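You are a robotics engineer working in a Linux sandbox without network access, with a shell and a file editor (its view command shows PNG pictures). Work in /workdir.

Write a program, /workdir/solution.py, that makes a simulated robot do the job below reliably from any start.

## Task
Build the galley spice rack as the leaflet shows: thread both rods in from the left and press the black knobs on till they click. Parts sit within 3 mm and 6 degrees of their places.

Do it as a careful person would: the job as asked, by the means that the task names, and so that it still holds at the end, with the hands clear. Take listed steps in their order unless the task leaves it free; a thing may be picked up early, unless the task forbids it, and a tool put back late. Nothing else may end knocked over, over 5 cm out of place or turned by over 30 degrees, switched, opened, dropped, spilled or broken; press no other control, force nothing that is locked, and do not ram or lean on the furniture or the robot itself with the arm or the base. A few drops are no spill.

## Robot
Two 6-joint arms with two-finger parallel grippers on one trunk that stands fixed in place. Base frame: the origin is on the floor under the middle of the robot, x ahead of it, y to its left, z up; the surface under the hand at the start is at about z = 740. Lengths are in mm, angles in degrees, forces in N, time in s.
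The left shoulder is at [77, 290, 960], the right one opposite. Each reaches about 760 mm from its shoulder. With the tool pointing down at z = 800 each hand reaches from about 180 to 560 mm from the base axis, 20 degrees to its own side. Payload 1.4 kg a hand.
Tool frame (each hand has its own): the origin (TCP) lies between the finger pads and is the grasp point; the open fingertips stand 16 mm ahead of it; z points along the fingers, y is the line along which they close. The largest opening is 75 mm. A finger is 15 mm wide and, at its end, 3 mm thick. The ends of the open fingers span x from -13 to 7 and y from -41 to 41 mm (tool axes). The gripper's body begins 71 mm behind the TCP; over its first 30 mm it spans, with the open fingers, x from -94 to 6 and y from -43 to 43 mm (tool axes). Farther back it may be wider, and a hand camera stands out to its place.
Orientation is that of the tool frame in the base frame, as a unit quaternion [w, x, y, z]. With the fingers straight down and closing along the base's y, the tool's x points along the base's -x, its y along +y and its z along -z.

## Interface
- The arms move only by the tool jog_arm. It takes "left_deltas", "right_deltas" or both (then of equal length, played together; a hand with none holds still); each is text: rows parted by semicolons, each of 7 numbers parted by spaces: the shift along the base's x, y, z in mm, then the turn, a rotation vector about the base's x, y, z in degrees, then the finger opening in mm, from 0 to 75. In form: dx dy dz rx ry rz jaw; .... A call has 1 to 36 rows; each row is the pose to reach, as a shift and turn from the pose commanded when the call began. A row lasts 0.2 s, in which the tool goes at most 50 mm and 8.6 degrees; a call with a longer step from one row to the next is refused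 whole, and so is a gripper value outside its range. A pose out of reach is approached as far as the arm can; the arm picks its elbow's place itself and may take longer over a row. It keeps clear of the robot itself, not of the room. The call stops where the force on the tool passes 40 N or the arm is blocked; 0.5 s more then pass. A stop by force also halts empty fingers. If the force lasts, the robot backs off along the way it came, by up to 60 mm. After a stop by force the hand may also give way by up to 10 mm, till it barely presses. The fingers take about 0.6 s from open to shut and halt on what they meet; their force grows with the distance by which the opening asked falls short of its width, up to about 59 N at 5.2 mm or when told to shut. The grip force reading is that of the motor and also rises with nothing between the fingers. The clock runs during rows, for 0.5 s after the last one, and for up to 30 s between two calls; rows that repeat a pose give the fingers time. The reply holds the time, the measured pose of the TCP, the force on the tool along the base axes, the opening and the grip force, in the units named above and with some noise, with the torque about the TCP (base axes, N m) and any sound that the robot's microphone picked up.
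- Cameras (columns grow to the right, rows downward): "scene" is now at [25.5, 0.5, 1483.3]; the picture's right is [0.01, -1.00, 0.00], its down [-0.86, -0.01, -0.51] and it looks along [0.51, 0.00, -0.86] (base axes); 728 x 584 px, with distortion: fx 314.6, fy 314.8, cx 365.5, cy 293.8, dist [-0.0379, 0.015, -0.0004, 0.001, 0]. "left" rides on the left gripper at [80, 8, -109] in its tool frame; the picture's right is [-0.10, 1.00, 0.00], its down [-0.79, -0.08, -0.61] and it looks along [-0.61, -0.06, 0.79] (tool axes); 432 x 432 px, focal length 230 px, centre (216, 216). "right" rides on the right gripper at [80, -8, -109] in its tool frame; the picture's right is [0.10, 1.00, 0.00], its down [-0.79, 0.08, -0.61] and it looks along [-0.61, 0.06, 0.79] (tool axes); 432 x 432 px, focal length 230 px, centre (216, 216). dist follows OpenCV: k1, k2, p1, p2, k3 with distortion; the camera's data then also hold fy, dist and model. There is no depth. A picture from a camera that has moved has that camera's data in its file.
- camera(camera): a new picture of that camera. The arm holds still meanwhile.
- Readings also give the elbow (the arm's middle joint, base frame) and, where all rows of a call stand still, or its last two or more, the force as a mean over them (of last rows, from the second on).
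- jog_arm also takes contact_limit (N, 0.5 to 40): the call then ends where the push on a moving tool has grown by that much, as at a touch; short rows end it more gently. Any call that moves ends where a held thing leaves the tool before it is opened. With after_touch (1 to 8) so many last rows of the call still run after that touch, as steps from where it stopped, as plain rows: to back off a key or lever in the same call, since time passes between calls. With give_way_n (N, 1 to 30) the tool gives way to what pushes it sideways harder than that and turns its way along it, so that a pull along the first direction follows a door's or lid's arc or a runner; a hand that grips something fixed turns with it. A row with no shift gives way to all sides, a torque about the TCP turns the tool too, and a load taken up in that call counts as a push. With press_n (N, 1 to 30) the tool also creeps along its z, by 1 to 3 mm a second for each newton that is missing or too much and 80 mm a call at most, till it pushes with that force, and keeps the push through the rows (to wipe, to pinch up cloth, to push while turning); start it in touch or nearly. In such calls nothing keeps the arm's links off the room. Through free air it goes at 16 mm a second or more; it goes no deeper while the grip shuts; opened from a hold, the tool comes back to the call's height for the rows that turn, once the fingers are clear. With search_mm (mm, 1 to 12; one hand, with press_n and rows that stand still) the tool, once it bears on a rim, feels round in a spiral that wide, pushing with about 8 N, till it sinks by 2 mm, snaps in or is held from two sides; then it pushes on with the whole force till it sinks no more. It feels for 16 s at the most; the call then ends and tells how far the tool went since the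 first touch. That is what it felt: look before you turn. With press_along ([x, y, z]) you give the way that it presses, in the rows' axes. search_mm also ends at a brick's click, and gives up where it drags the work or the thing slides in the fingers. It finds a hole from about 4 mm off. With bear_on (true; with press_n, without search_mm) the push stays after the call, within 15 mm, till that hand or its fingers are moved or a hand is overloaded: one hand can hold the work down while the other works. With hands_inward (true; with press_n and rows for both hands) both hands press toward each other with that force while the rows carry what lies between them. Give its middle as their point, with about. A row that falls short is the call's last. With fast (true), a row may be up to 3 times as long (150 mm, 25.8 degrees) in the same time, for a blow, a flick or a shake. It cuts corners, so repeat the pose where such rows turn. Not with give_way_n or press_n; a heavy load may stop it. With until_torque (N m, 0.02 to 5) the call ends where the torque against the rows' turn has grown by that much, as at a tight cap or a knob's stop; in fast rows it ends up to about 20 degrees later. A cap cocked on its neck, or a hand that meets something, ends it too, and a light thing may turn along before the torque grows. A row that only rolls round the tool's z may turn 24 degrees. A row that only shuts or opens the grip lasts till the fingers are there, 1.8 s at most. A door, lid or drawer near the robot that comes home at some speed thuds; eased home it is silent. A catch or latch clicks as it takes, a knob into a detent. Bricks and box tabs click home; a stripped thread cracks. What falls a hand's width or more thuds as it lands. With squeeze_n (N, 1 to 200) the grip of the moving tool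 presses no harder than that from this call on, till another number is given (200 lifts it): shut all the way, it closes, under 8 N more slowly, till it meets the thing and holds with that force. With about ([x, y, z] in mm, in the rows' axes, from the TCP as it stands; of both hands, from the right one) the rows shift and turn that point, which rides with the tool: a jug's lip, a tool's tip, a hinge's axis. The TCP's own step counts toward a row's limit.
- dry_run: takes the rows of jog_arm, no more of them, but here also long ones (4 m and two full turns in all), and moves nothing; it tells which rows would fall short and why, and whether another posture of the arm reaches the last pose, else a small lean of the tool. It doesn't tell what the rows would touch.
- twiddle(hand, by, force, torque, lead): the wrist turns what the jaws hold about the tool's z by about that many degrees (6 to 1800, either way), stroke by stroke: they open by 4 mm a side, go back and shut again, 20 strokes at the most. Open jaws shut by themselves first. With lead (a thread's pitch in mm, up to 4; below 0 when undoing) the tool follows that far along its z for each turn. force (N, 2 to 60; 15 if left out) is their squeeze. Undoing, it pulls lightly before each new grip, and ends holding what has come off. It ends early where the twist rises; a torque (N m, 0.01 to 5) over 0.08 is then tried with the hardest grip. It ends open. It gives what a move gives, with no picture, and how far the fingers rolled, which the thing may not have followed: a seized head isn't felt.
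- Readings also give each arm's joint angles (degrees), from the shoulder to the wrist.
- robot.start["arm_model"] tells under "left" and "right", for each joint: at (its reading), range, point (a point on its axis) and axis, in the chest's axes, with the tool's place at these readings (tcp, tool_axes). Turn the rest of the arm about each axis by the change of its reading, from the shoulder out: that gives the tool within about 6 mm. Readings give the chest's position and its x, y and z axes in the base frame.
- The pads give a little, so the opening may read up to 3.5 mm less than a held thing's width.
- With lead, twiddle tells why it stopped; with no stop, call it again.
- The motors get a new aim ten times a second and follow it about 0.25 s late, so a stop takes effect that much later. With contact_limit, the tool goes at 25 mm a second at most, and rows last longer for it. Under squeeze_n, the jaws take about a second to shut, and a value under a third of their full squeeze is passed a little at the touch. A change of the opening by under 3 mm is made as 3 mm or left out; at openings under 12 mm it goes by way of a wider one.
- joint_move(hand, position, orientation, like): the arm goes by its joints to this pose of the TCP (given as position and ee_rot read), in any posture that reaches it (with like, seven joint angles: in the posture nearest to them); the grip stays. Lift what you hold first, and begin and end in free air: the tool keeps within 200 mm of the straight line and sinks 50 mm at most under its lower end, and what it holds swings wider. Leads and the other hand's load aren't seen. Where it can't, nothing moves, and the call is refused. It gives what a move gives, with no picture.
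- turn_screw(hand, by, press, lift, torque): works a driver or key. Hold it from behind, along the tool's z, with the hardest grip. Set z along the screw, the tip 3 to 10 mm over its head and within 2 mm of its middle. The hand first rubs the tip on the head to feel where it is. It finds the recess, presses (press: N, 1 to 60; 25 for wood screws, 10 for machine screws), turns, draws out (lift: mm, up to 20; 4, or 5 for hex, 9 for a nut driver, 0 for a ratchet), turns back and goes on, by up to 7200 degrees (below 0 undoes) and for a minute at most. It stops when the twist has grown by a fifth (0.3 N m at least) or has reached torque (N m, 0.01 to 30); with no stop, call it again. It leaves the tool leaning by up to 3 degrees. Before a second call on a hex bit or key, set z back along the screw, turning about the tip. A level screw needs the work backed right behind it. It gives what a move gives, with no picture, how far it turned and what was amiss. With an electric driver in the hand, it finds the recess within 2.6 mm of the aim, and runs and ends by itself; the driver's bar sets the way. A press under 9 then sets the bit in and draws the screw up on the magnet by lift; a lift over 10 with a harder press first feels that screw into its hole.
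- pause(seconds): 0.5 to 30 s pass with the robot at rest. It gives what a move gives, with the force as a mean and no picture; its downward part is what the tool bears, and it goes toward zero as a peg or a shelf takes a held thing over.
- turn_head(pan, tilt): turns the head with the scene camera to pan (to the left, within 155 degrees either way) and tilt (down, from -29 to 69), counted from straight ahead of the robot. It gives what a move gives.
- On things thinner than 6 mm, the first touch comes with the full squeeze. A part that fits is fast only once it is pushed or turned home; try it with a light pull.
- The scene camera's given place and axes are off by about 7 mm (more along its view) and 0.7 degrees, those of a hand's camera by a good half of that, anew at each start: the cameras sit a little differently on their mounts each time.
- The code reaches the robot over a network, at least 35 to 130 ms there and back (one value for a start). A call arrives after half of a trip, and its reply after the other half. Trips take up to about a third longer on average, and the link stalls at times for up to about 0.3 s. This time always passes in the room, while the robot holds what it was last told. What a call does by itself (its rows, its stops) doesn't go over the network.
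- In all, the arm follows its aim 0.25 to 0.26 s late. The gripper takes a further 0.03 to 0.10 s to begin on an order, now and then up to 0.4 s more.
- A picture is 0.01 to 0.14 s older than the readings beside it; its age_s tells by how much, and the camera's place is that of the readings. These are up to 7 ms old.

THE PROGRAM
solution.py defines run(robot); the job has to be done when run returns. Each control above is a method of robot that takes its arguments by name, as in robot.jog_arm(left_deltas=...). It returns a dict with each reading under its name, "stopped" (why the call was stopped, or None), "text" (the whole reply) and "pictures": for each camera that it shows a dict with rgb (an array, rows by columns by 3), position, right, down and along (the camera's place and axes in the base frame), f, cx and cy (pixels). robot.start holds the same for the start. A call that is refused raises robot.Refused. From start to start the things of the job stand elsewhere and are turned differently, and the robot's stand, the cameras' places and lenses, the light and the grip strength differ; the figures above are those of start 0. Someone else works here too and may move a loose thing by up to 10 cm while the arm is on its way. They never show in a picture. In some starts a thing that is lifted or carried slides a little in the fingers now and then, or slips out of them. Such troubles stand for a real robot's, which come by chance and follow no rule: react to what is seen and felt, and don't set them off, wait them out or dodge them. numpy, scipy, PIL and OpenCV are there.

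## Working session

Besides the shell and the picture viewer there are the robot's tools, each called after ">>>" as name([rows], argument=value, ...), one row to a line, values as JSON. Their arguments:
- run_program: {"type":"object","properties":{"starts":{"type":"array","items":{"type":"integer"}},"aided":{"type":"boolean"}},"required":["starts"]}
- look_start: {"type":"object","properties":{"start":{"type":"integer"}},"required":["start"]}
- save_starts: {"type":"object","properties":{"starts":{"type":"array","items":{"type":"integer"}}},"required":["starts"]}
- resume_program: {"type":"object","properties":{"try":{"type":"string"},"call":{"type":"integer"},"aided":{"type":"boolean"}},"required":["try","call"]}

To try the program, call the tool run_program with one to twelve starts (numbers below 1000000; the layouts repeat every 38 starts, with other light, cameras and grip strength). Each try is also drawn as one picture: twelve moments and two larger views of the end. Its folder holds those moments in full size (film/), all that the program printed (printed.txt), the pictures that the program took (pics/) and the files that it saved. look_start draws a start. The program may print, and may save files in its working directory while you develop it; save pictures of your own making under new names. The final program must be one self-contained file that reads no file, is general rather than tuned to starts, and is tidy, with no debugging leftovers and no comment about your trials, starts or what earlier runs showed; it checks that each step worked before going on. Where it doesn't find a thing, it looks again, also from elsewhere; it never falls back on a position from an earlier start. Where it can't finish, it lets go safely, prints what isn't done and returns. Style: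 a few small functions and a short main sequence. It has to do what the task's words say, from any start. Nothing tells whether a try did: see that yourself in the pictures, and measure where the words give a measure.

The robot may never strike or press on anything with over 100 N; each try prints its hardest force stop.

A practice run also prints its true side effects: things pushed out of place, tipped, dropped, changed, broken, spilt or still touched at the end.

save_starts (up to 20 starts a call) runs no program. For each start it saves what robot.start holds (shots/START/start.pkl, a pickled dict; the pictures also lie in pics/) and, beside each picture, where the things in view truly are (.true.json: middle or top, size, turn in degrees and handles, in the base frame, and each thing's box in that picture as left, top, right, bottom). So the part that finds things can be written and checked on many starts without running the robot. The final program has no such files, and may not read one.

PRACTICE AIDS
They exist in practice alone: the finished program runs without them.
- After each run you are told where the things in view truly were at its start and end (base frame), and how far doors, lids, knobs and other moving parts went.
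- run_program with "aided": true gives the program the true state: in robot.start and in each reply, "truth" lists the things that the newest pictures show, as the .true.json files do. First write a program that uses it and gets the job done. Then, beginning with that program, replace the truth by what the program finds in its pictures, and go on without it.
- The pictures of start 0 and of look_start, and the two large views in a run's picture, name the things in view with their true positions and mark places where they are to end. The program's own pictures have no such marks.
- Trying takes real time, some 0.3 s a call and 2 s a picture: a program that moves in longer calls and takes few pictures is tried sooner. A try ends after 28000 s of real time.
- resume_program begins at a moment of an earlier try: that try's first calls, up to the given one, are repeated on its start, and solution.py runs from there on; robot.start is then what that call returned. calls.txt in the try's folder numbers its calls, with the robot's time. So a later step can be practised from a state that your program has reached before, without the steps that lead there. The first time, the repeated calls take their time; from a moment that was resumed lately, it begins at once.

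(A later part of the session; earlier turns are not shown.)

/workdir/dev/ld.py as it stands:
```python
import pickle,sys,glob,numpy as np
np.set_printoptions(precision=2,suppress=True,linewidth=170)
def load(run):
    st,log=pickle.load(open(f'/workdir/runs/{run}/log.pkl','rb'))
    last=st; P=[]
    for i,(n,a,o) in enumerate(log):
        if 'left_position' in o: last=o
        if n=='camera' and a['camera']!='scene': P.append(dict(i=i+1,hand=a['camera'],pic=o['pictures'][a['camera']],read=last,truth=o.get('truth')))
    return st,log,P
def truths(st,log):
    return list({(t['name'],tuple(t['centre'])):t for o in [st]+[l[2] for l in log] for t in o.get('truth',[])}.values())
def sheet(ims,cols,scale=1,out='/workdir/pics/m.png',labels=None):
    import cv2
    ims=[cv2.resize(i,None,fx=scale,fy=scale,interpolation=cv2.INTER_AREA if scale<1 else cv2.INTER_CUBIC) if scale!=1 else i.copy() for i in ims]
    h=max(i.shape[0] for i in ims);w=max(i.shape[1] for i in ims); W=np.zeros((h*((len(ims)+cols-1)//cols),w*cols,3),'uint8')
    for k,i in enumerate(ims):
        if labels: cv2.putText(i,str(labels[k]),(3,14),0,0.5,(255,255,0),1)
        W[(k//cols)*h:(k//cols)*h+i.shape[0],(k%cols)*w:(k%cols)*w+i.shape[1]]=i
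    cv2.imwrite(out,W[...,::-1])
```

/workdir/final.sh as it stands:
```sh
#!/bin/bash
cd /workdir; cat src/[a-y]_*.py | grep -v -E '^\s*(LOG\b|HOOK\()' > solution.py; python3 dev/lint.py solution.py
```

```bash
cd /workdir; grep -A200 "slid back board" runs/090_start22/log.txt | grep -v "^==" | sed 's/  */ /g; s/\[ /[/g' | cut -c1-900; echo; grep -A200 "slid back board" runs/090_start21/log.txt | grep -v "^==" | sed 's/  */ /g; s/\[ /[/g' | cut -c1-700
```

```text
slid back board 15.8 overlap 20.6
[doubt 1.96]
[doubt 12.91]
[doubt 0.62] [poise 8 [1.4 -1. -0.3]] [at [4.3 2.8 80.3] [-0.4 1. 0.2]] [at [2.3 2.9 90.3] [0.2 -0.2 0.2]] [at [2.7 3.2 81.9] [-0.7 0.8 0.3]] [at [2.6 3.2 91.4] [0.1 0. 0.2]] [poise 8 [1.7 -0.9 0.6]] [at [4.4 4.4 80.7] [-0.5 0.8 0.2]] [at [4.1 4.9 91.7] [-0. 0. 0.3]] [at [2.3 3.7 80.7] [-0.8 0.8 0.3]] [at [2.2 3.9 91.3] [-0. 0.2 0.2]] [at [2. 4. 103.2] [-0.1 -0. 0.2]]
!! 4 @346: the back board catches on the uprights
 look 354 l [nudged 0 999 knob 0.39 0.74 [-5.85 -1.05 0.19 -0.01 0.03 -0.21]]
[doubt 1.7]
 look 357 r [nudged 0 999 upright holder 0.28 0.63 [7.6 -6.24 -0.95 -0.05 -0.09 0.19]]
[doubt 0.56] [at [1. 1.3 71.4] [-0.4 0. -0.3]] [at [0.7 0.7 48. ] [-0.2 -0. -0.2]] [at [3.9 2.8 40.6] [-0.9 0.9 -0.3]] [at [4.7 4. 48.9] [0.1 -0.1 -0.2]] [poise 8 [-1. 0.9 0.3]] [at [2.5 1.2 38. ] [-0.1 0.4 -0.2]] [at [3.2 0.5 48.3] [-0. 0.3 -0.4]] [at [0.4 -0.9 29.1] [-0.2 0.3 -0.3]] [at [1.3 -0.9 2.6] [-0.3 0.6 -0.1]] [at [2.8 -2.3 2.9] [0.6 1. -0.1]] [at [-3.7 -4.9 102. ] [0.8 -0.8 -0.1]]
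!! 4 @385: the back board doesn't go home
 look 393 l [nudged 0 999 knob 0.29 0.77 [-0.38 -4.7 0.04 -0.01 0. -0.18]]
[doubt 6.86]
[doubt 0.4] [poise 8 [1.8 -1.8 -0.7]] [at [0.8 3.2 70.9] [-0.5 -0.1 0.1]] [at [0. 3.7 48.3] [-0.8 0.1 0. ]] [poise 8 [1.2 -0.8 -0.1]] [at [-0.5 2.5 37.9] [-0.4 0.1 0.2]] [at [-0.2 4. 50. ] [-0.4 0.1 0.2]] [at [-0.1 3. 38.1] [-0.2 -0. 0.2]] [at [-0.2 5.1 50.6] [-0.3 0.1 0.3]] [poise 8 [1.2 -1.2 0.1]] [at [1.3 1. 38.1] [-0.2 0.2 0.3]] [at [0.4 1.6 50. ] [-0.2 0.1 0.3]] [at [1.1 0.2 38. ] [-0.2 0.2 0.2]] [at [1.4 1.1 50.9] [-0.2 0.2 0.2]] [at [1.9 1.6 102.9] [-0.2 0.2 0.2]]
!! 4 @445: the back board misses its slots
 look 454 l [nudged 0 999 back board 0.31 0.57 [-18.61 0.47 -26.2 -0. 0.83 0.02]]
[doubt 2.22]
[doubt 13.98]
[doubt 0.45] [at [-1.5 1.2 78.2] [-0.4 -0.1 0.2]] [at [-2.3 1.8 90.7] [-0.1 -0.3 0.2]] [at [-0.1 1.2 72.3] [-0.3 -0. -0. ]] [at [-0. 1. 49.9] [-0.5 0.1 -0.2]] [at [0.7 0.9 37.9] [-0.4 0.2 -0.1]] [at [0.8 2.5 52.5] [-0.4 0. -0.1]] [at [0.5 2.5 38.2] [-0. 0. 0.]] [at [1.3 3.1 52. ] [0. -0. 0.]] [at [0.7 -0. 38.1] [-0.1 0.1 -0.1]] [at [1.8 1.6 51.5] [-0.2 0.1 -0.1]] [at [1.1 1.1 38.2] [-0.1 0.1 -0.2]] [at [1.1 1.3 49.2] [0.1 0.1 -0.2]] [at [1.5 1.9 102.7] [-0. 0. -0.2]]
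!! 4 @486: the back board misses its slots
 look 495 l [nudged 0 999 back board 0.29 0.57 [-19.13 0.49 -23.4 0. 0.08 0.02]]
[doubt 2.26]
[doubt 14.28]
[doubt 0.7] [at [0.2 0.9 73.5] [-0.3 0. 0.2]] [at [0.2 1. 50.9] [-0.4 0.1 0.2]] [at [1.5 0.5 45.1] [0. 0.3 0.2]] [at [0.9 0.3 49.5] [0.1 0.2 0.3]] [at [1.2 0.2 32.7] [0.2 0.3 0.3]] [at [1.8 -0.7 1.6] [0. 0.3 0.1]] [at [2.4 -0.9 2.1] [0.3 0.3 0.3]]
[seated [0. -0.11 0.14 -0.08 0.04 0.37]]
[([319.0, 13.0, 749.0], -94.0, 0), ([327.0, 113.0, 792.0], -94.0, 0), ([320.0, 14.0, 792.0], -94.0, 0), ([313.0, -86.0, 792.0], -94.0, 0), ([348.0, 12.0, 801.0], 86.0, 0)]

slid back board 13.8 overlap 21.1
[doubt 0.89]
[doubt 0.47] [at [0.4 -0.9 73.2] [-0. 0. 0.]] [at [-1.1 -1.2 49.2] [-0.1 -0. 0.1]] [at [-0.8 -0.4 39.3] [-0.1 0.1 0.1]] [at [-1.3 -1.8 47.7] [-0.7 0.3 0.1]] [at [0.4 -0.1 39.7] [0. -0.1 0.1]] [at [0.1 -0.7 48.8] [-0.2 -0.1 -0. ]] [at [0.9 -1.7 39.9] [0. -0.3 -0. ]] [at [0.6 -1.9 48.9] [-0.2 -0.1 -0. ]] [at [0.5 0.4 39.8] [0. -0.2 0.1]] [at [-0.2 0. 49.6] [-0.3 -0.2 0.2]] [at [0.9 -0.6 103.8] [0. -0.2 0. ]]
!! 4 @315: the back board misses its slots
[doubt 0.79] [at [-0.2 0.4 73. ] [0.1 -0.1 0. ]] [at [0.9 0.5 51.2] [0.3 -0.5 0.1]] [at [0.2 0.9 33. ] [-0. 0. 0.1]] [at [1.6 1.8 4.6] [0.2 -0.3 0. ]] [at [-0.2 1.8 2.1] [-0.1 0.4 0.4]]
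[seated [0.11 0.15 0.04 -0.35 0.03 0.41]]
[([315.0, 9.0, 749.0], -88.0, 0), ([320.0, -91.0, 792.0], -88.0, 0), ([316.0, 9.0, 792.0], -88.0, 0), ([313.0, 109.0, 792.0], -88.0, 0), ([344.0, 10.0, 801.0], -88.0, 0)]
```

```bash
cd /workdir; ./final.sh; wc -l solution.py; python3 -c "import ast;ast.parse(open('solution.py').read())"; cp -r src old/src_ctx13b; cp solution.py old/solution_13b.py
```

```text
lines 2306 longest 145
print( [2300]
undefined set()
2306 solution.py
```

>>> run_program(starts=[114,115,116,117,118,119,120,121,122,123])

```text
start 114: the program ran to its end; ended at 1105 s after 495 calls; force stops 0; side effects: none; picture: runs/091_start114/film.png
truly, at the start (base frame, mm): spice rack base middle [385.0, 5.0, 749.0], turned 62.0 degrees; rack upright middle [469.0, 289.0, 797.0], turned -104.0 degrees; rack upright middle [457.0, 239.0, 797.0], turned -104.0 degrees; rack upright middle [444.0, 188.0, 797.0], turned -104.0 degrees; rack back board middle [598.0, 96.0, 788.0], turned -89.0 degrees; guard rail rod middle [559.0, -191.0, 761.0], turned -72.0 degrees; guard rail rod middle [605.0, -177.0, 761.0], turned -72.0 degrees; rail end knob middle [353.0, -186.0, 750.0], turned 58.0 degrees; rail end knob middle [393.0, -256.0, 750.0], turned 80.0 degrees; upright holder middle [450.0, 241.0, 751.0], turned -104.0 degrees; back board holder middle [598.0, 96.0, 752.0], turned -89.0 degrees; power outlet middle [515.0, 380.0, 760.0], turned -90.0 degrees; battery gauge middle [430.0, 440.0, 759.0], turned -90.0 degrees; rail rest middle [581.0, -182.0, 751.0], turned -72.0 degrees; dimmer knob middle [590.0, 380.0, 750.0], turned -90.0 degrees
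truly, at the end (base frame, mm): spice rack base middle [309.0, -9.0, 749.0], turned -86.0 degrees; rack upright middle [303.0, 90.0, 792.0], turned -85.0 degrees; rack upright middle [310.0, -9.0, 792.0], turned -86.0 degrees; rack upright middle [318.0, -108.0, 793.0], turned -86.0 degrees; rack back board middle [338.0, -7.0, 801.0], turned -86.0 degrees; guard rail rod middle [282.0, -14.0, 785.0], turned -176.0 degrees; guard rail rod middle [282.0, -14.0, 817.0], turned -176.0 degrees; rail end knob middle [291.0, -127.0, 817.0], turned -173.0 degrees; rail end knob middle [291.0, -126.0, 785.0], turned -176.0 degrees; battery gauge middle [430.0, 440.0, 759.0], turned -90.0 degrees; upright holder middle [450.0, 241.0, 751.0], turned -104.0 degrees; power outlet middle [515.0, 380.0, 760.0], turned -90.0 degrees; charging outlet middle [515.0, 450.0, 760.0], turned -90.0 degrees; switch panel middle [470.0, 635.0, 765.0], turned -90.0 degrees; dimmer knob middle [590.0, 380.0, 750.0], turned -90.0 degrees; dimmer unit middle [590.0, 450.0, 762.0], turned -90.0 degrees

start 115: the program ran to its end; ended at 2453 s after 1201 calls; force stops 0; side effects: none; picture: runs/091_start115/film.png
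truly, at the start (base frame, mm): spice rack base middle [413.0, -89.0, 749.0], turned 73.0 degrees; rack upright middle [420.0, 261.0, 797.0], turned -97.0 degrees; rack upright middle [413.0, 209.0, 797.0], turned -97.0 degrees; rack upright middle [407.0, 158.0, 797.0], turned -97.0 degrees; rack back board middle [551.0, 167.0, 788.0], turned -111.0 degrees; guard rail rod middle [549.0, -252.0, 761.0], turned -97.0 degrees; guard rail rod middle [597.0, -258.0, 761.0], turned -97.0 degrees; rail end knob middle [406.0, -278.0, 750.0], turned 90.0 degrees; rail end knob middle [465.0, -295.0, 750.0], turned 70.0 degrees; battery gauge middle [430.0, 390.0, 759.0], turned -90.0 degrees; charging outlet middle [515.0, 400.0, 760.0], turned -90.0 degrees; switch panel middle [470.0, 585.0, 765.0], turned -90.0 degrees; power outlet middle [515.0, 330.0, 760.0], turned -90.0 degrees; upright holder middle [407.0, 210.0, 751.0], turned -97.0 degrees; rail rest middle [574.0, -252.0, 751.0], turned -97.0 degrees; dimmer unit middle [590.0, 400.0, 762.0], turned -90.0 degrees
truly, at the end (base frame, mm): spice rack base middle [333.0, -44.0, 749.0], turned -88.0 degrees; rack upright middle [330.0, 56.0, 793.0], turned -88.0 degrees; rack upright middle [337.0, -143.0, 793.0], turned -88.0 degrees; rack upright middle [334.0, -44.0, 792.0], turned -89.0 degrees; rack back board middle [362.0, -43.0, 801.0], turned -88.0 degrees; guard rail rod middle [306.0, -46.0, 785.0], turned -178.0 degrees; guard rail rod middle [234.0, -41.0, 747.0], turned -176.0 degrees; rail end knob middle [310.0, -159.0, 785.0], turned -178.0 degrees; rail end knob middle [421.0, -257.0, 750.0], turned 99.0 degrees; battery gauge middle [430.0, 390.0, 759.0], turned -90.0 degrees; upright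 holder middle [406.0, 210.0, 751.0], turned -97.0 degrees; charging outlet middle [515.0, 400.0, 760.0], turned -90.0 degrees; power outlet middle [515.0, 330.0, 760.0], turned -90.0 degrees; switch panel middle [470.0, 585.0, 765.0], turned -90.0 degrees; dimmer unit middle [590.0, 400.0, 762.0], turned -90.0 degrees; dimmer knob middle [590.0, 330.0, 750.0], turned -90.0 degrees
Stopped: the knob doesn't snap on. Not done: press a knob on

start 116: the program ran to its end; ended at 1281 s after 571 calls; force stops 0; side effects: none; picture: runs/091_start116/film.png
truly, at the start (base frame, mm): spice rack base middle [447.0, -133.0, 749.0], turned 174.0 degrees; rack upright middle [478.0, 190.0, 797.0], turned -81.0 degrees; rack upright middle [487.0, 138.0, 797.0], turned -81.0 degrees; rack upright middle [496.0, 87.0, 797.0], turned -81.0 degrees; rack back board middle [691.0, 106.0, 788.0], turned -80.0 degrees; guard rail rod middle [645.0, -228.0, 761.0], turned -105.0 degrees; guard rail rod middle [691.0, -240.0, 761.0], turned -105.0 degrees; rail end knob middle [430.0, -229.0, 750.0], turned 53.0 degrees; rail end knob middle [443.0, -320.0, 750.0], turned 81.0 degrees; battery gauge middle [530.0, 340.0, 759.0], turned -90.0 degrees; switch panel middle [570.0, 535.0, 765.0], turned -90.0 degrees; charging outlet middle [615.0, 350.0, 760.0], turned -90.0 degrees; upright holder middle [480.0, 137.0, 751.0], turned -81.0 degrees; power outlet middle [615.0, 280.0, 760.0], turned -90.0 degrees; rail rest middle [669.0, -231.0, 751.0], turned -105.0 degrees
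truly, at the end (base frame, mm): spice rack base middle [301.0, -24.0, 749.0], turned -83.0 degrees; rack upright middle [302.0, -24.0, 792.0], turned -84.0 degrees; rack upright middle [314.0, -124.0, 793.0], turned -84.0 degrees; rack upright middle [291.0, 75.0, 793.0], turned -83.0 degrees; rack back board middle [330.0, -21.0, 801.0], turned -83.0 degrees; guard rail rod middle [275.0, -30.0, 785.0], turned -174.0 degrees; guard rail rod middle [275.0, -30.0, 817.0], turned -174.0 degrees; rail end knob middle [287.0, -142.0, 817.0], turned 162.0 degrees; rail end knob middle [287.0, -142.0, 785.0], turned 9.0 degrees; battery gauge middle [530.0, 340.0, 759.0], turned -90.0 degrees; upright holder middle [480.0, 137.0, 751.0], turned -80.0 degrees; switch panel middle [570.0, 535.0, 765.0], turned -90.0 degrees; charging outlet middle [615.0, 350.0, 760.0], turned -90.0 degrees; power outlet middle [615.0, 280.0, 760.0], turned -90.0 degrees

start 117: the program ran to its end; ended at 1410 s after 651 calls; force stops 0; side effects: none; picture: runs/091_start117/film.png
truly, at the start (base frame, mm): spice rack base middle [538.0, -142.0, 749.0], turned 68.0 degrees; rack upright middle [423.0, 166.0, 797.0], turned -70.0 degrees; rack upright middle [441.0, 117.0, 797.0], turned -70.0 degrees; rack upright middle [458.0, 68.0, 797.0], turned -70.0 degrees; rack back board middle [667.0, 127.0, 788.0], turned -118.0 degrees; guard rail rod middle [675.0, -271.0, 761.0], turned -94.0 degrees; guard rail rod middle [723.0, -275.0, 761.0], turned -94.0 degrees; rail end knob middle [433.0, -302.0, 750.0], turned 122.0 degrees; rail end knob middle [564.0, -328.0, 750.0], turned 106.0 degrees; battery gauge middle [530.0, 340.0, 759.0], turned -90.0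 degrees; switch panel middle [570.0, 535.0, 765.0], turned -90.0 degrees; charging outlet middle [615.0, 350.0, 760.0], turned -90.0 degrees; upright holder middle [434.0, 115.0, 751.0], turned -70.0 degrees; rail rest middle [699.0, -270.0, 751.0], turned -94.0 degrees; power outlet middle [615.0, 280.0, 760.0], turned -90.0 degrees
truly, at the end (base frame, mm): spice rack base middle [326.0, -8.0, 749.0], turned -77.0 degrees; rack upright middle [350.0, -105.0, 792.0], turned -77.0 degrees; rack upright middle [327.0, -8.0, 792.0], turned -77.0 degrees; rack upright middle [305.0, 89.0, 793.0], turned -77.0 degrees; rack back board middle [355.0, -2.0, 801.0], turned -77.0 degrees; guard rail rod middle [301.0, -17.0, 785.0], turned -167.0 degrees; guard rail rod middle [301.0, -18.0, 817.0], turned -167.0 degrees; rail end knob middle [326.0, -127.0, 785.0], turned 16.0 degrees; rail end knob middle [326.0, -127.0, 817.0], turned -170.0 degrees; battery gauge middle [530.0, 340.0, 759.0], turned -90.0 degrees; upright holder middle [434.0, 115.0, 751.0], turned -70.0 degrees; switch panel middle [570.0, 535.0, 765.0], turned -90.0 degrees; charging outlet middle [615.0, 350.0, 760.0], turned -90.0 degrees; power outlet middle [615.0, 280.0, 760.0], turned -90.0 degrees

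start 118: the program ran to its end; ended at 1305 s after 608 calls; force stops 0; side effects: none; picture: runs/091_start118/film.png
truly, at the start (base frame, mm): spice rack base middle [395.0, -49.0, 749.0], turned 103.0 degrees; rack upright middle [363.0, 219.0, 797.0], turned -90.0 degrees; rack upright middle [363.0, 167.0, 797.0], turned -90.0 degrees; rack upright middle [363.0, 115.0, 797.0], turned -90.0 degrees; rack back board middle [553.0, 44.0, 788.0], turned -76.0 degrees; guard rail rod middle [549.0, -234.0, 761.0], turned -96.0 degrees; guard rail rod middle [597.0, -238.0, 761.0], turned -96.0 degrees; rail end knob middle [493.0, -171.0, 750.0], turned 126.0 degrees; rail end knob middle [448.0, -276.0, 750.0], turned 115.0 degrees; battery gauge middle [430.0, 390.0, 759.0], turned -90.0 degrees; charging outlet middle [515.0, 400.0, 760.0], turned -90.0 degrees; switch panel middle [470.0, 585.0, 765.0], turned -90.0 degrees; power outlet middle [515.0, 330.0, 760.0], turned -90.0 degrees; upright holder middle [356.0, 167.0, 751.0], turned -90.0 degrees; dimmer unit middle [590.0, 400.0, 762.0], turned -90.0 degrees; dimmer knob middle [590.0, 330.0, 750.0], turned -90.0 degrees
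truly, at the end (base frame, mm): spice rack base middle [341.0, -83.0, 749.0], turned -80.0 degrees; rack upright middle [324.0, 15.0, 793.0], turned -80.0 degrees; rack upright middle [342.0, -83.0, 792.0], turned -80.0 degrees; rack upright middle [360.0, -181.0, 793.0], turned -80.0 degrees; rack back board middle [370.0, -78.0, 801.0], turned -80.0 degrees; guard rail rod middle [315.0, -90.0, 785.0], turned -170.0 degrees; guard rail rod middle [315.0, -90.0, 817.0], turned -170.0 degrees; rail end knob middle [335.0, -201.0, 817.0], turned 11.0 degrees; rail end knob middle [335.0, -201.0, 785.0], turned 15.0 degrees; battery gauge middle [430.0, 390.0, 759.0], turned -90.0 degrees; upright holder middle [356.0, 167.0, 751.0], turned -90.0 degrees; charging outlet middle [515.0, 400.0, 760.0], turned -90.0 degrees; power outlet middle [515.0, 330.0, 760.0], turned -90.0 degrees; switch panel middle [470.0, 585.0, 765.0], turned -90.0 degrees; dimmer unit middle [590.0, 400.0, 762.0], turned -90.0 degrees; dimmer knob middle [590.0, 330.0, 750.0], turned -90.0 degrees

start 119: the program ran to its end; ended at 1198 s after 542 calls; force stops 0; side effects: none; picture: runs/091_start119/film.png
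truly, at the start (base frame, mm): spice rack base middle [356.0, -98.0, 749.0], turned 100.0 degrees; rack upright middle [482.0, 191.0, 797.0], turned -118.0 degrees; rack upright middle [458.0, 145.0, 797.0], turned -118.0 degrees; rack upright middle [434.0, 99.0, 797.0], turned -118.0 degrees; rack back board middle [576.0, 29.0, 788.0], turned -98.0 degrees; guard rail rod middle [568.0, -281.0, 761.0], turned -75.0 degrees; guard rail rod middle [614.0, -269.0, 761.0], turned -75.0 degrees; rail end knob middle [327.0, -271.0, 750.0], turned 86.0 degrees; rail end knob middle [410.0, -340.0, 750.0], turned 92.0 degrees; battery gauge middle [430.0, 340.0, 759.0], turned -90.0 degrees; switch panel middle [470.0, 535.0, 765.0], turned -90.0 degrees; charging outlet middle [515.0, 350.0, 760.0], turned -90.0 degrees; power outlet middle [515.0, 280.0, 760.0], turned -90.0 degrees; dimmer unit middle [590.0, 350.0, 762.0], turned -90.0 degrees; upright holder middle [452.0, 148.0, 751.0], turned -118.0 degrees; rail rest middle [590.0, -272.0, 751.0], turned -75.0 degrees
truly, at the end (base frame, mm): spice rack base middle [332.0, -16.0, 749.0], turned -83.0 degrees; rack upright middle [345.0, -115.0, 793.0], turned -84.0 degrees; rack upright middle [334.0, -15.0, 793.0], turned -84.0 degrees; rack upright middle [322.0, 84.0, 792.0], turned -83.0 degrees; rack back board middle [361.0, -12.0, 801.0], turned -83.0 degrees; guard rail rod middle [306.0, -21.0, 785.0], turned 6.0 degrees; guard rail rod middle [306.0, -20.0, 817.0], turned 7.0 degrees; rail end knob middle [319.0, -132.0, 817.0], turned 7.0 degrees; rail end knob middle [319.0, -132.0, 785.0], turned -177.0 degrees; battery gauge middle [430.0, 340.0, 759.0], turned -90.0 degrees; charging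 outlet middle [515.0, 350.0, 760.0], turned -90.0 degrees; switch panel middle [470.0, 535.0, 765.0], turned -90.0 degrees; power outlet middle [515.0, 280.0, 760.0], turned -90.0 degrees; upright holder middle [451.0, 148.0, 751.0], turned -117.0 degrees; dimmer unit middle [590.0, 350.0, 762.0], turned -90.0 degrees; rail rest middle [589.0, -272.0, 751.0], turned -76.0 degrees

start 120: the program ran to its end; ended at 1322 s after 638 calls; force stops 0; side effects: none; picture: runs/091_start120/film.png
truly, at the start (base frame, mm): spice rack base middle [350.0, -144.0, 749.0], turned 10.0 degrees; rack upright middle [430.0, 160.0, 797.0], turned -114.0 degrees; rack upright middle [408.0, 113.0, 797.0], turned -114.0 degrees; rack upright middle [387.0, 65.0, 797.0], turned -114.0 degrees; rack back board middle [573.0, 62.0, 788.0], turned -124.0 degrees; guard rail rod middle [558.0, -270.0, 761.0], turned -117.0 degrees; guard rail rod middle [600.0, -292.0, 761.0], turned -116.0 degrees; rail end knob middle [347.0, -269.0, 750.0], turned 58.0 degrees; rail end knob middle [425.0, -326.0, 750.0], turned 88.0 degrees; battery gauge middle [430.0, 340.0, 759.0], turned -90.0 degrees; switch panel middle [470.0, 535.0, 765.0], turned -90.0 degrees; charging outlet middle [515.0, 350.0, 760.0], turned -90.0 degrees; power outlet middle [515.0, 280.0, 760.0], turned -90.0 degrees; dimmer unit middle [590.0, 350.0, 762.0], turned -90.0 degrees; rail rest middle [580.0, -279.0, 751.0], turned -117.0 degrees; upright holder middle [402.0, 116.0, 751.0], turned -114.0 degrees
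truly, at the end (base frame, mm): spice rack base middle [301.0, -119.0, 749.0], turned -88.0 degrees; rack upright middle [299.0, -19.0, 792.0], turned -88.0 degrees; rack upright middle [302.0, -119.0, 792.0], turned -88.0 degrees; rack upright middle [306.0, -219.0, 793.0], turned -88.0 degrees; rack back board middle [330.0, -118.0, 801.0], turned -88.0 degrees; guard rail rod middle [275.0, -123.0, 785.0], turned -178.0 degrees; guard rail rod middle [274.0, -123.0, 817.0], turned -178.0 degrees; rail end knob middle [278.0, -236.0, 817.0], turned 22.0 degrees; rail end knob middle [279.0, -236.0, 785.0], turned -179.0 degrees; battery gauge middle [430.0, 340.0, 759.0], turned -90.0 degrees; charging outlet middle [515.0, 350.0, 760.0], turned -90.0 degrees; switch panel middle [470.0, 535.0, 765.0], turned -90.0 degrees; power outlet middle [515.0, 280.0, 760.0], turned -90.0 degrees; upright holder middle [404.0, 122.0, 751.0], turned -113.0 degrees; dimmer unit middle [590.0, 350.0, 762.0], turned -90.0 degrees; dimmer knob middle [590.0, 280.0, 750.0], turned -90.0 degrees

start 121: the program ran to its end; ended at 1276 s after 576 calls; force stops 0; side effects: none; picture: runs/091_start121/film.png
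truly, at the start (base frame, mm): spice rack base middle [395.0, -54.0, 749.0], turned 159.0 degrees; rack upright middle [442.0, 229.0, 797.0], turned -123.0 degrees; rack upright middle [414.0, 185.0, 797.0], turned -123.0 degrees; rack upright middle [386.0, 142.0, 797.0], turned -123.0 degrees; rack back board middle [604.0, 94.0, 788.0], turned -81.0 degrees; guard rail rod middle [559.0, -181.0, 761.0], turned -93.0 degrees; guard rail rod middle [607.0, -183.0, 761.0], turned -93.0 degrees; rail end knob middle [413.0, -249.0, 750.0], turned 112.0 degrees; rail end knob middle [402.0, -313.0, 750.0], turned 120.0 degrees; upright holder middle [408.0, 189.0, 751.0], turned -123.0 degrees; back board holder middle [604.0, 94.0, 752.0], turned -81.0 degrees; rail rest middle [583.0, -180.0, 751.0], turned -93.0 degrees; power outlet middle [515.0, 330.0, 760.0], turned -90.0 degrees; battery gauge middle [430.0, 390.0, 759.0], turned -90.0 degrees; charging outlet middle [515.0, 400.0, 760.0], turned -90.0 degrees; dimmer knob middle [590.0, 330.0, 750.0], turned -90.0 degrees
truly, at the end (base frame, mm): spice rack base middle [371.0, -47.0, 749.0], turned -88.0 degrees; rack upright middle [374.0, -146.0, 793.0], turned -89.0 degrees; rack upright middle [369.0, 53.0, 792.0], turned -88.0 degrees; rack upright middle [372.0, -47.0, 792.0], turned -89.0 degrees; rack back board middle [400.0, -46.0, 801.0], turned -88.0 degrees; guard rail rod middle [344.0, -49.0, 785.0], turned -179.0 degrees; guard rail rod middle [344.0, -49.0, 817.0], turned -178.0 degrees; rail end knob middle [347.0, -162.0, 785.0], turned -177.0 degrees; rail end knob middle [347.0, -161.0, 817.0], turned -1.0 degrees; battery gauge middle [430.0, 390.0, 759.0], turned -90.0 degrees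; upright holder middle [408.0, 189.0, 751.0], turned -123.0 degrees; power outlet middle [515.0, 330.0, 760.0], turned -90.0 degrees; charging outlet middle [515.0, 400.0, 760.0], turned -90.0 degrees; switch panel middle [470.0, 585.0, 765.0], turned -90.0 degrees; dimmer unit middle [590.0, 400.0, 762.0], turned -90.0 degrees; dimmer knob middle [590.0, 330.0, 750.0], turned -90.0 degrees

start 122: the program ran to its end; ended at 1110 s after 532 calls; force stops 0; side effects: none; picture: runs/091_start122/film.png
truly, at the start (base frame, mm): spice rack base middle [411.0, -65.0, 749.0], turned -133.0 degrees; rack upright middle [396.0, 219.0, 797.0], turned -83.0 degrees; rack upright middle [402.0, 167.0, 797.0], turned -83.0 degrees; rack upright middle [408.0, 115.0, 797.0], turned -83.0 degrees; rack back board middle [613.0, 116.0, 788.0], turned -70.0 degrees; guard rail rod middle [595.0, -190.0, 761.0], turned -93.0 degrees; guard rail rod middle [643.0, -192.0, 761.0], turned -93.0 degrees; rail end knob middle [390.0, -239.0, 750.0], turned 115.0 degrees; rail end knob middle [493.0, -255.0, 750.0], turned 112.0 degrees; upright holder middle [395.0, 166.0, 751.0], turned -83.0 degrees; rail rest middle [619.0, -188.0, 751.0], turned -93.0 degrees; battery gauge middle [430.0, 390.0, 759.0], turned -90.0 degrees; power outlet middle [515.0, 330.0, 760.0], turned -90.0 degrees; back board holder middle [613.0, 116.0, 752.0], turned -70.0 degrees; charging outlet middle [515.0, 400.0, 760.0], turned -90.0 degrees; dimmer knob middle [590.0, 330.0, 750.0], turned -90.0 degrees
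truly, at the end (base frame, mm): spice rack base middle [346.0, -74.0, 749.0], turned -88.0 degrees; rack upright middle [347.0, -74.0, 792.0], turned -89.0 degrees; rack upright middle [344.0, 25.0, 792.0], turned -88.0 degrees; rack upright middle [349.0, -174.0, 793.0], turned -89.0 degrees; rack back board middle [374.0, -73.0, 801.0], turned -88.0 degrees; guard rail rod middle [319.0, -77.0, 785.0], turned -178.0 degrees; guard rail rod middle [319.0, -78.0, 817.0], turned -178.0 degrees; rail end knob middle [322.0, -189.0, 785.0], turned -11.0 degrees; rail end knob middle [322.0, -191.0, 817.0], turned -175.0 degrees; battery gauge middle [430.0, 390.0, 759.0], turned -90.0 degrees; charging outlet middle [515.0, 400.0, 760.0], turned -90.0 degrees; power outlet middle [515.0, 330.0, 760.0], turned -90.0 degrees; upright holder middle [395.0, 167.0, 751.0], turned -84.0 degrees; switch panel middle [470.0, 585.0, 765.0], turned -90.0 degrees; dimmer unit middle [590.0, 400.0, 762.0], turned -90.0 degrees; dimmer knob middle [590.0, 330.0, 750.0], turned -90.0 degrees

start 123: the program ran to its end; ended at 1111 s after 502 calls; force stops 0; side effects: none; picture: runs/091_start123/film.png
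truly, at the start (base frame, mm): spice rack base middle [387.0, -104.0, 749.0], turned -37.0 degrees; rack upright middle [390.0, 155.0, 797.0], turned -75.0 degrees; rack upright middle [403.0, 105.0, 797.0], turned -75.0 degrees; rack upright middle [416.0, 54.0, 797.0], turned -75.0 degrees; rack back board middle [544.0, 153.0, 788.0], turned -72.0 degrees; guard rail rod middle [544.0, -170.0, 761.0], turned -88.0 degrees; guard rail rod middle [592.0, -168.0, 761.0], turned -88.0 degrees; rail end knob middle [364.0, -243.0, 750.0], turned 110.0 degrees; rail end knob middle [524.0, -315.0, 750.0], turned 103.0 degrees; battery gauge middle [430.0, 390.0, 759.0], turned -90.0 degrees; charging outlet middle [515.0, 400.0, 760.0], turned -90.0 degrees; switch panel middle [470.0, 585.0, 765.0], turned -90.0 degrees; power outlet middle [515.0, 330.0, 760.0], turned -90.0 degrees; rail rest middle [568.0, -166.0, 751.0], turned -88.0 degrees; dimmer unit middle [590.0, 400.0, 762.0], turned -90.0 degrees; dimmer knob middle [590.0, 330.0, 750.0], turned -90.0 degrees
truly, at the end (base frame, mm): spice rack base middle [313.0, -107.0, 749.0], turned -83.0 degrees; rack upright middle [314.0, -106.0, 792.0], turned -83.0 degrees; rack upright middle [302.0, -7.0, 792.0], turned -83.0 degrees; rack upright middle [327.0, -205.0, 793.0], turned -83.0 degrees; rack back board middle [342.0, -103.0, 801.0], turned -83.0 degrees; guard rail rod middle [287.0, -112.0, 785.0], turned -173.0 degrees; guard rail rod middle [287.0, -113.0, 817.0], turned -173.0 degrees; rail end knob middle [300.0, -224.0, 785.0], turned -158.0 degrees; rail end knob middle [301.0, -225.0, 817.0], turned 5.0 degrees; battery gauge middle [430.0, 390.0, 759.0], turned -90.0 degrees; charging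 outlet middle [515.0, 400.0, 760.0], turned -90.0 degrees; power outlet middle [515.0, 330.0, 760.0], turned -90.0 degrees; switch panel middle [470.0, 585.0, 765.0], turned -90.0 degrees; upright holder middle [394.0, 108.0, 751.0], turned -74.0 degrees; dimmer unit middle [590.0, 400.0, 762.0], turned -90.0 degrees; dimmer knob middle [590.0, 330.0, 750.0], turned -90.0 degrees
```

```bash
cd /workdir; cat dev/pv.py; ls runs/091_start115 ; ls runs/091_start115/pics | grep png | tr '\n' ' ' | cut -c1-2600
```

```text
# pv.py RUN scale picture-names...
import sys,glob; sys.path.insert(0,'/workdir/dev')
from ld import *
import cv2
run=sorted(glob.glob(f'/workdir/runs/{sys.argv[1]}*'))[-1]
sheet([cv2.imread(glob.glob(f'{run}/pics/{int(i):03d}_*.png')[0])[:,:,::-1] for i in sys.argv[3:]],4,float(sys.argv[2]),labels=sys.argv[3:])
calls.txt
film
film.png
pics
printed.txt
solution.py
000_left.png 000_right.png 000_scene.png 010_right.png 014_right.png 017_right.png 022_right.png 026_right.png 031_right.png 036_right.png 040_right.png 044_right.png 048_right.png 051_right.png 055_right.png 058_right.png 066_left.png 070_left.png 073_left.png 077_left.png 080_left.png 085_left.png 091_left.png 096_left.png 1002_right.png 1005_right.png 1009_left.png 100_left.png 1012_left.png 1018_right.png 1021_right.png 1024_right.png 1027_right.png 1029_left.png 1030_right.png 1037_right.png 1041_right.png 1045_left.png 1048_left.png 1055_right.png 1057_right.png 1059_left.png 1060_right.png 1066_right.png 106_right.png 1073_left.png 1075_left.png 1094_left.png 1108_right.png 1110_right.png 1115_right.png 1118_right.png 1122_left.png 1125_left.png 112_right.png 1131_right.png 1133_left.png 1134_right.png 1141_right.png 1145_right.png 1149_left.png 1152_left.png 1160_right.png 1162_left.png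 1163_right.png 1169_right.png 1184_right.png 1187_right.png 1198_right.png 1201_right.png 1206_left.png 1209_left.png 1218_right.png 1220_left.png 1221_right.png 1227_right.png 1231_right.png 1235_left.png 1238_left.png 1241_left.png 1249_right.png 124_right.png 1251_left.png 1252_right.png 1258_right.png 128_right.png 134_right.png 151_right.png 156_right.png 159_right.png 172_right.png 178_left.png 182_left.png 189_left.png 192_left.png 196_right.png 206_left.png 211_right.png 225_right.png 228_left.png 231_left.png 237_left.png 240_left.png 244_right.png 255_right.png 260_left.png 262_left.png 267_left.png 271_left.png 274_right.png 288_right.png 294_left.png 297_left.png 304_left.png 307_left.png 310_right.png 329_right.png 332_left.png 334_left.png 341_left.png 346_left.png 349_right.png 352_right.png 355_right.png 366_right.png 372_right.png 374_right.png 382_right.png 386_right.png 388_right.png 396_left.png 401_left.png 408_right.png 412_right.png 419_right.png 427_left.png 430_left.png 448_left.png 452_right.png 455_right.png 462_right.png 474_right.png 479_right.png 482_right.png 489_right.png 496_right.png 505_right.png 516_right.png 523_right.png 535_right.png 539_right.png 541_right.png 545_right.png 549_right.png 551_right.png 560_right.png 562_right.png 578_right.png 581_left.png 590_left.png 597_right.png 601_right.png 611_right.png 615_right.png 619_left.png 622_left.png 634_right.png 642_right.png 644_left.png 645_right.png 653_right.png 661_right.png 664_right.png 673_right.png 676_right.png 680_left.png 683_left.png 692_right.png 694_left.png 695_right.png 701_right.png 705_right.png 709_left.png 712_left.png 718_right.png 720_left.png 721_righ
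```

View /workdir/runs/091_start115/film.png

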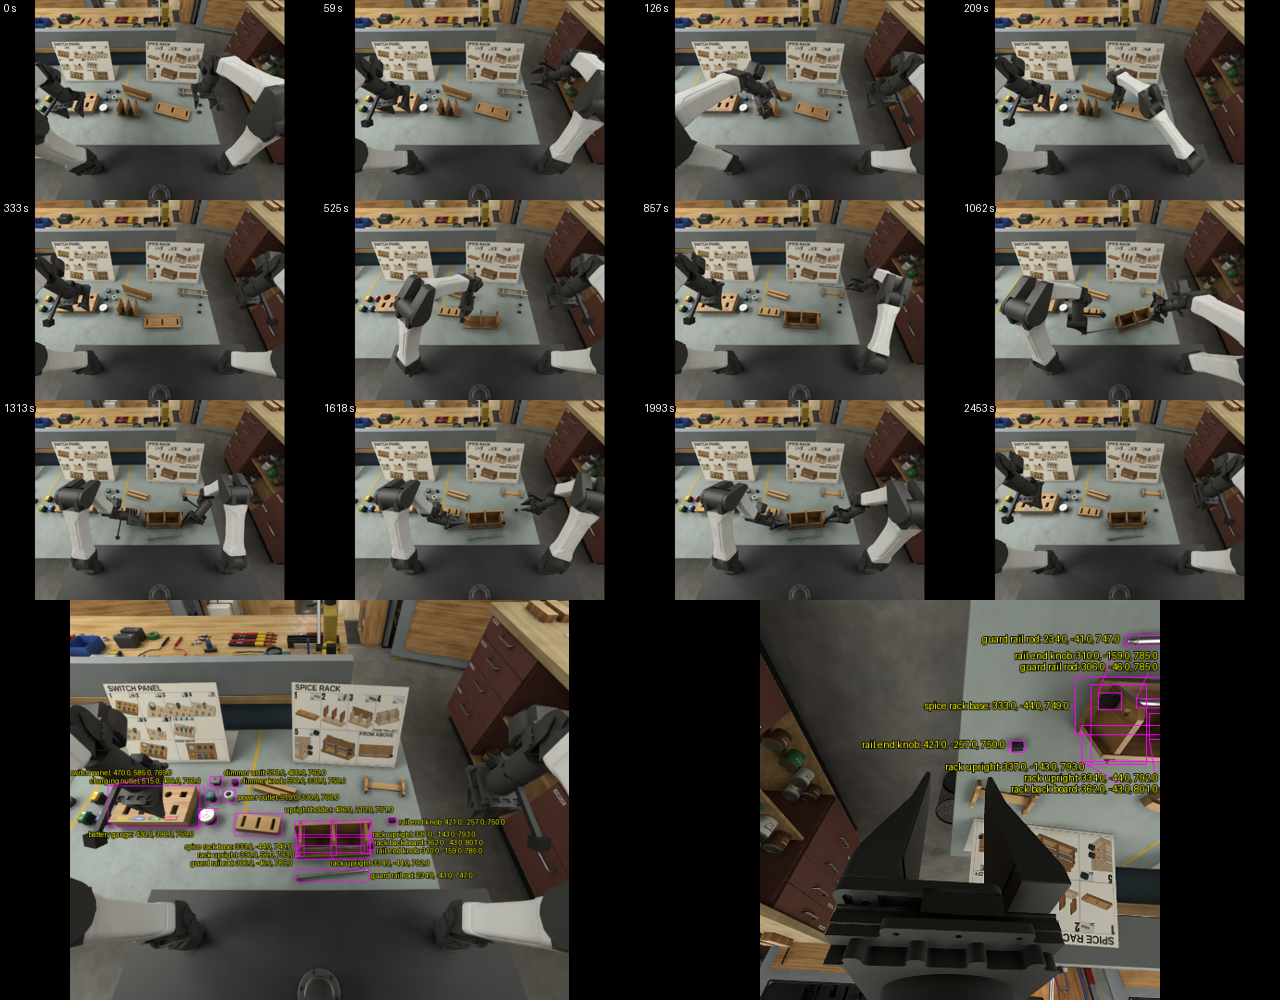

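```bash
cd /workdir; python3 dev/pv.py 091_start115 0.8 448 452 455 462 474 479 496 516 535 541 551 562
```

```text
(no output)
```

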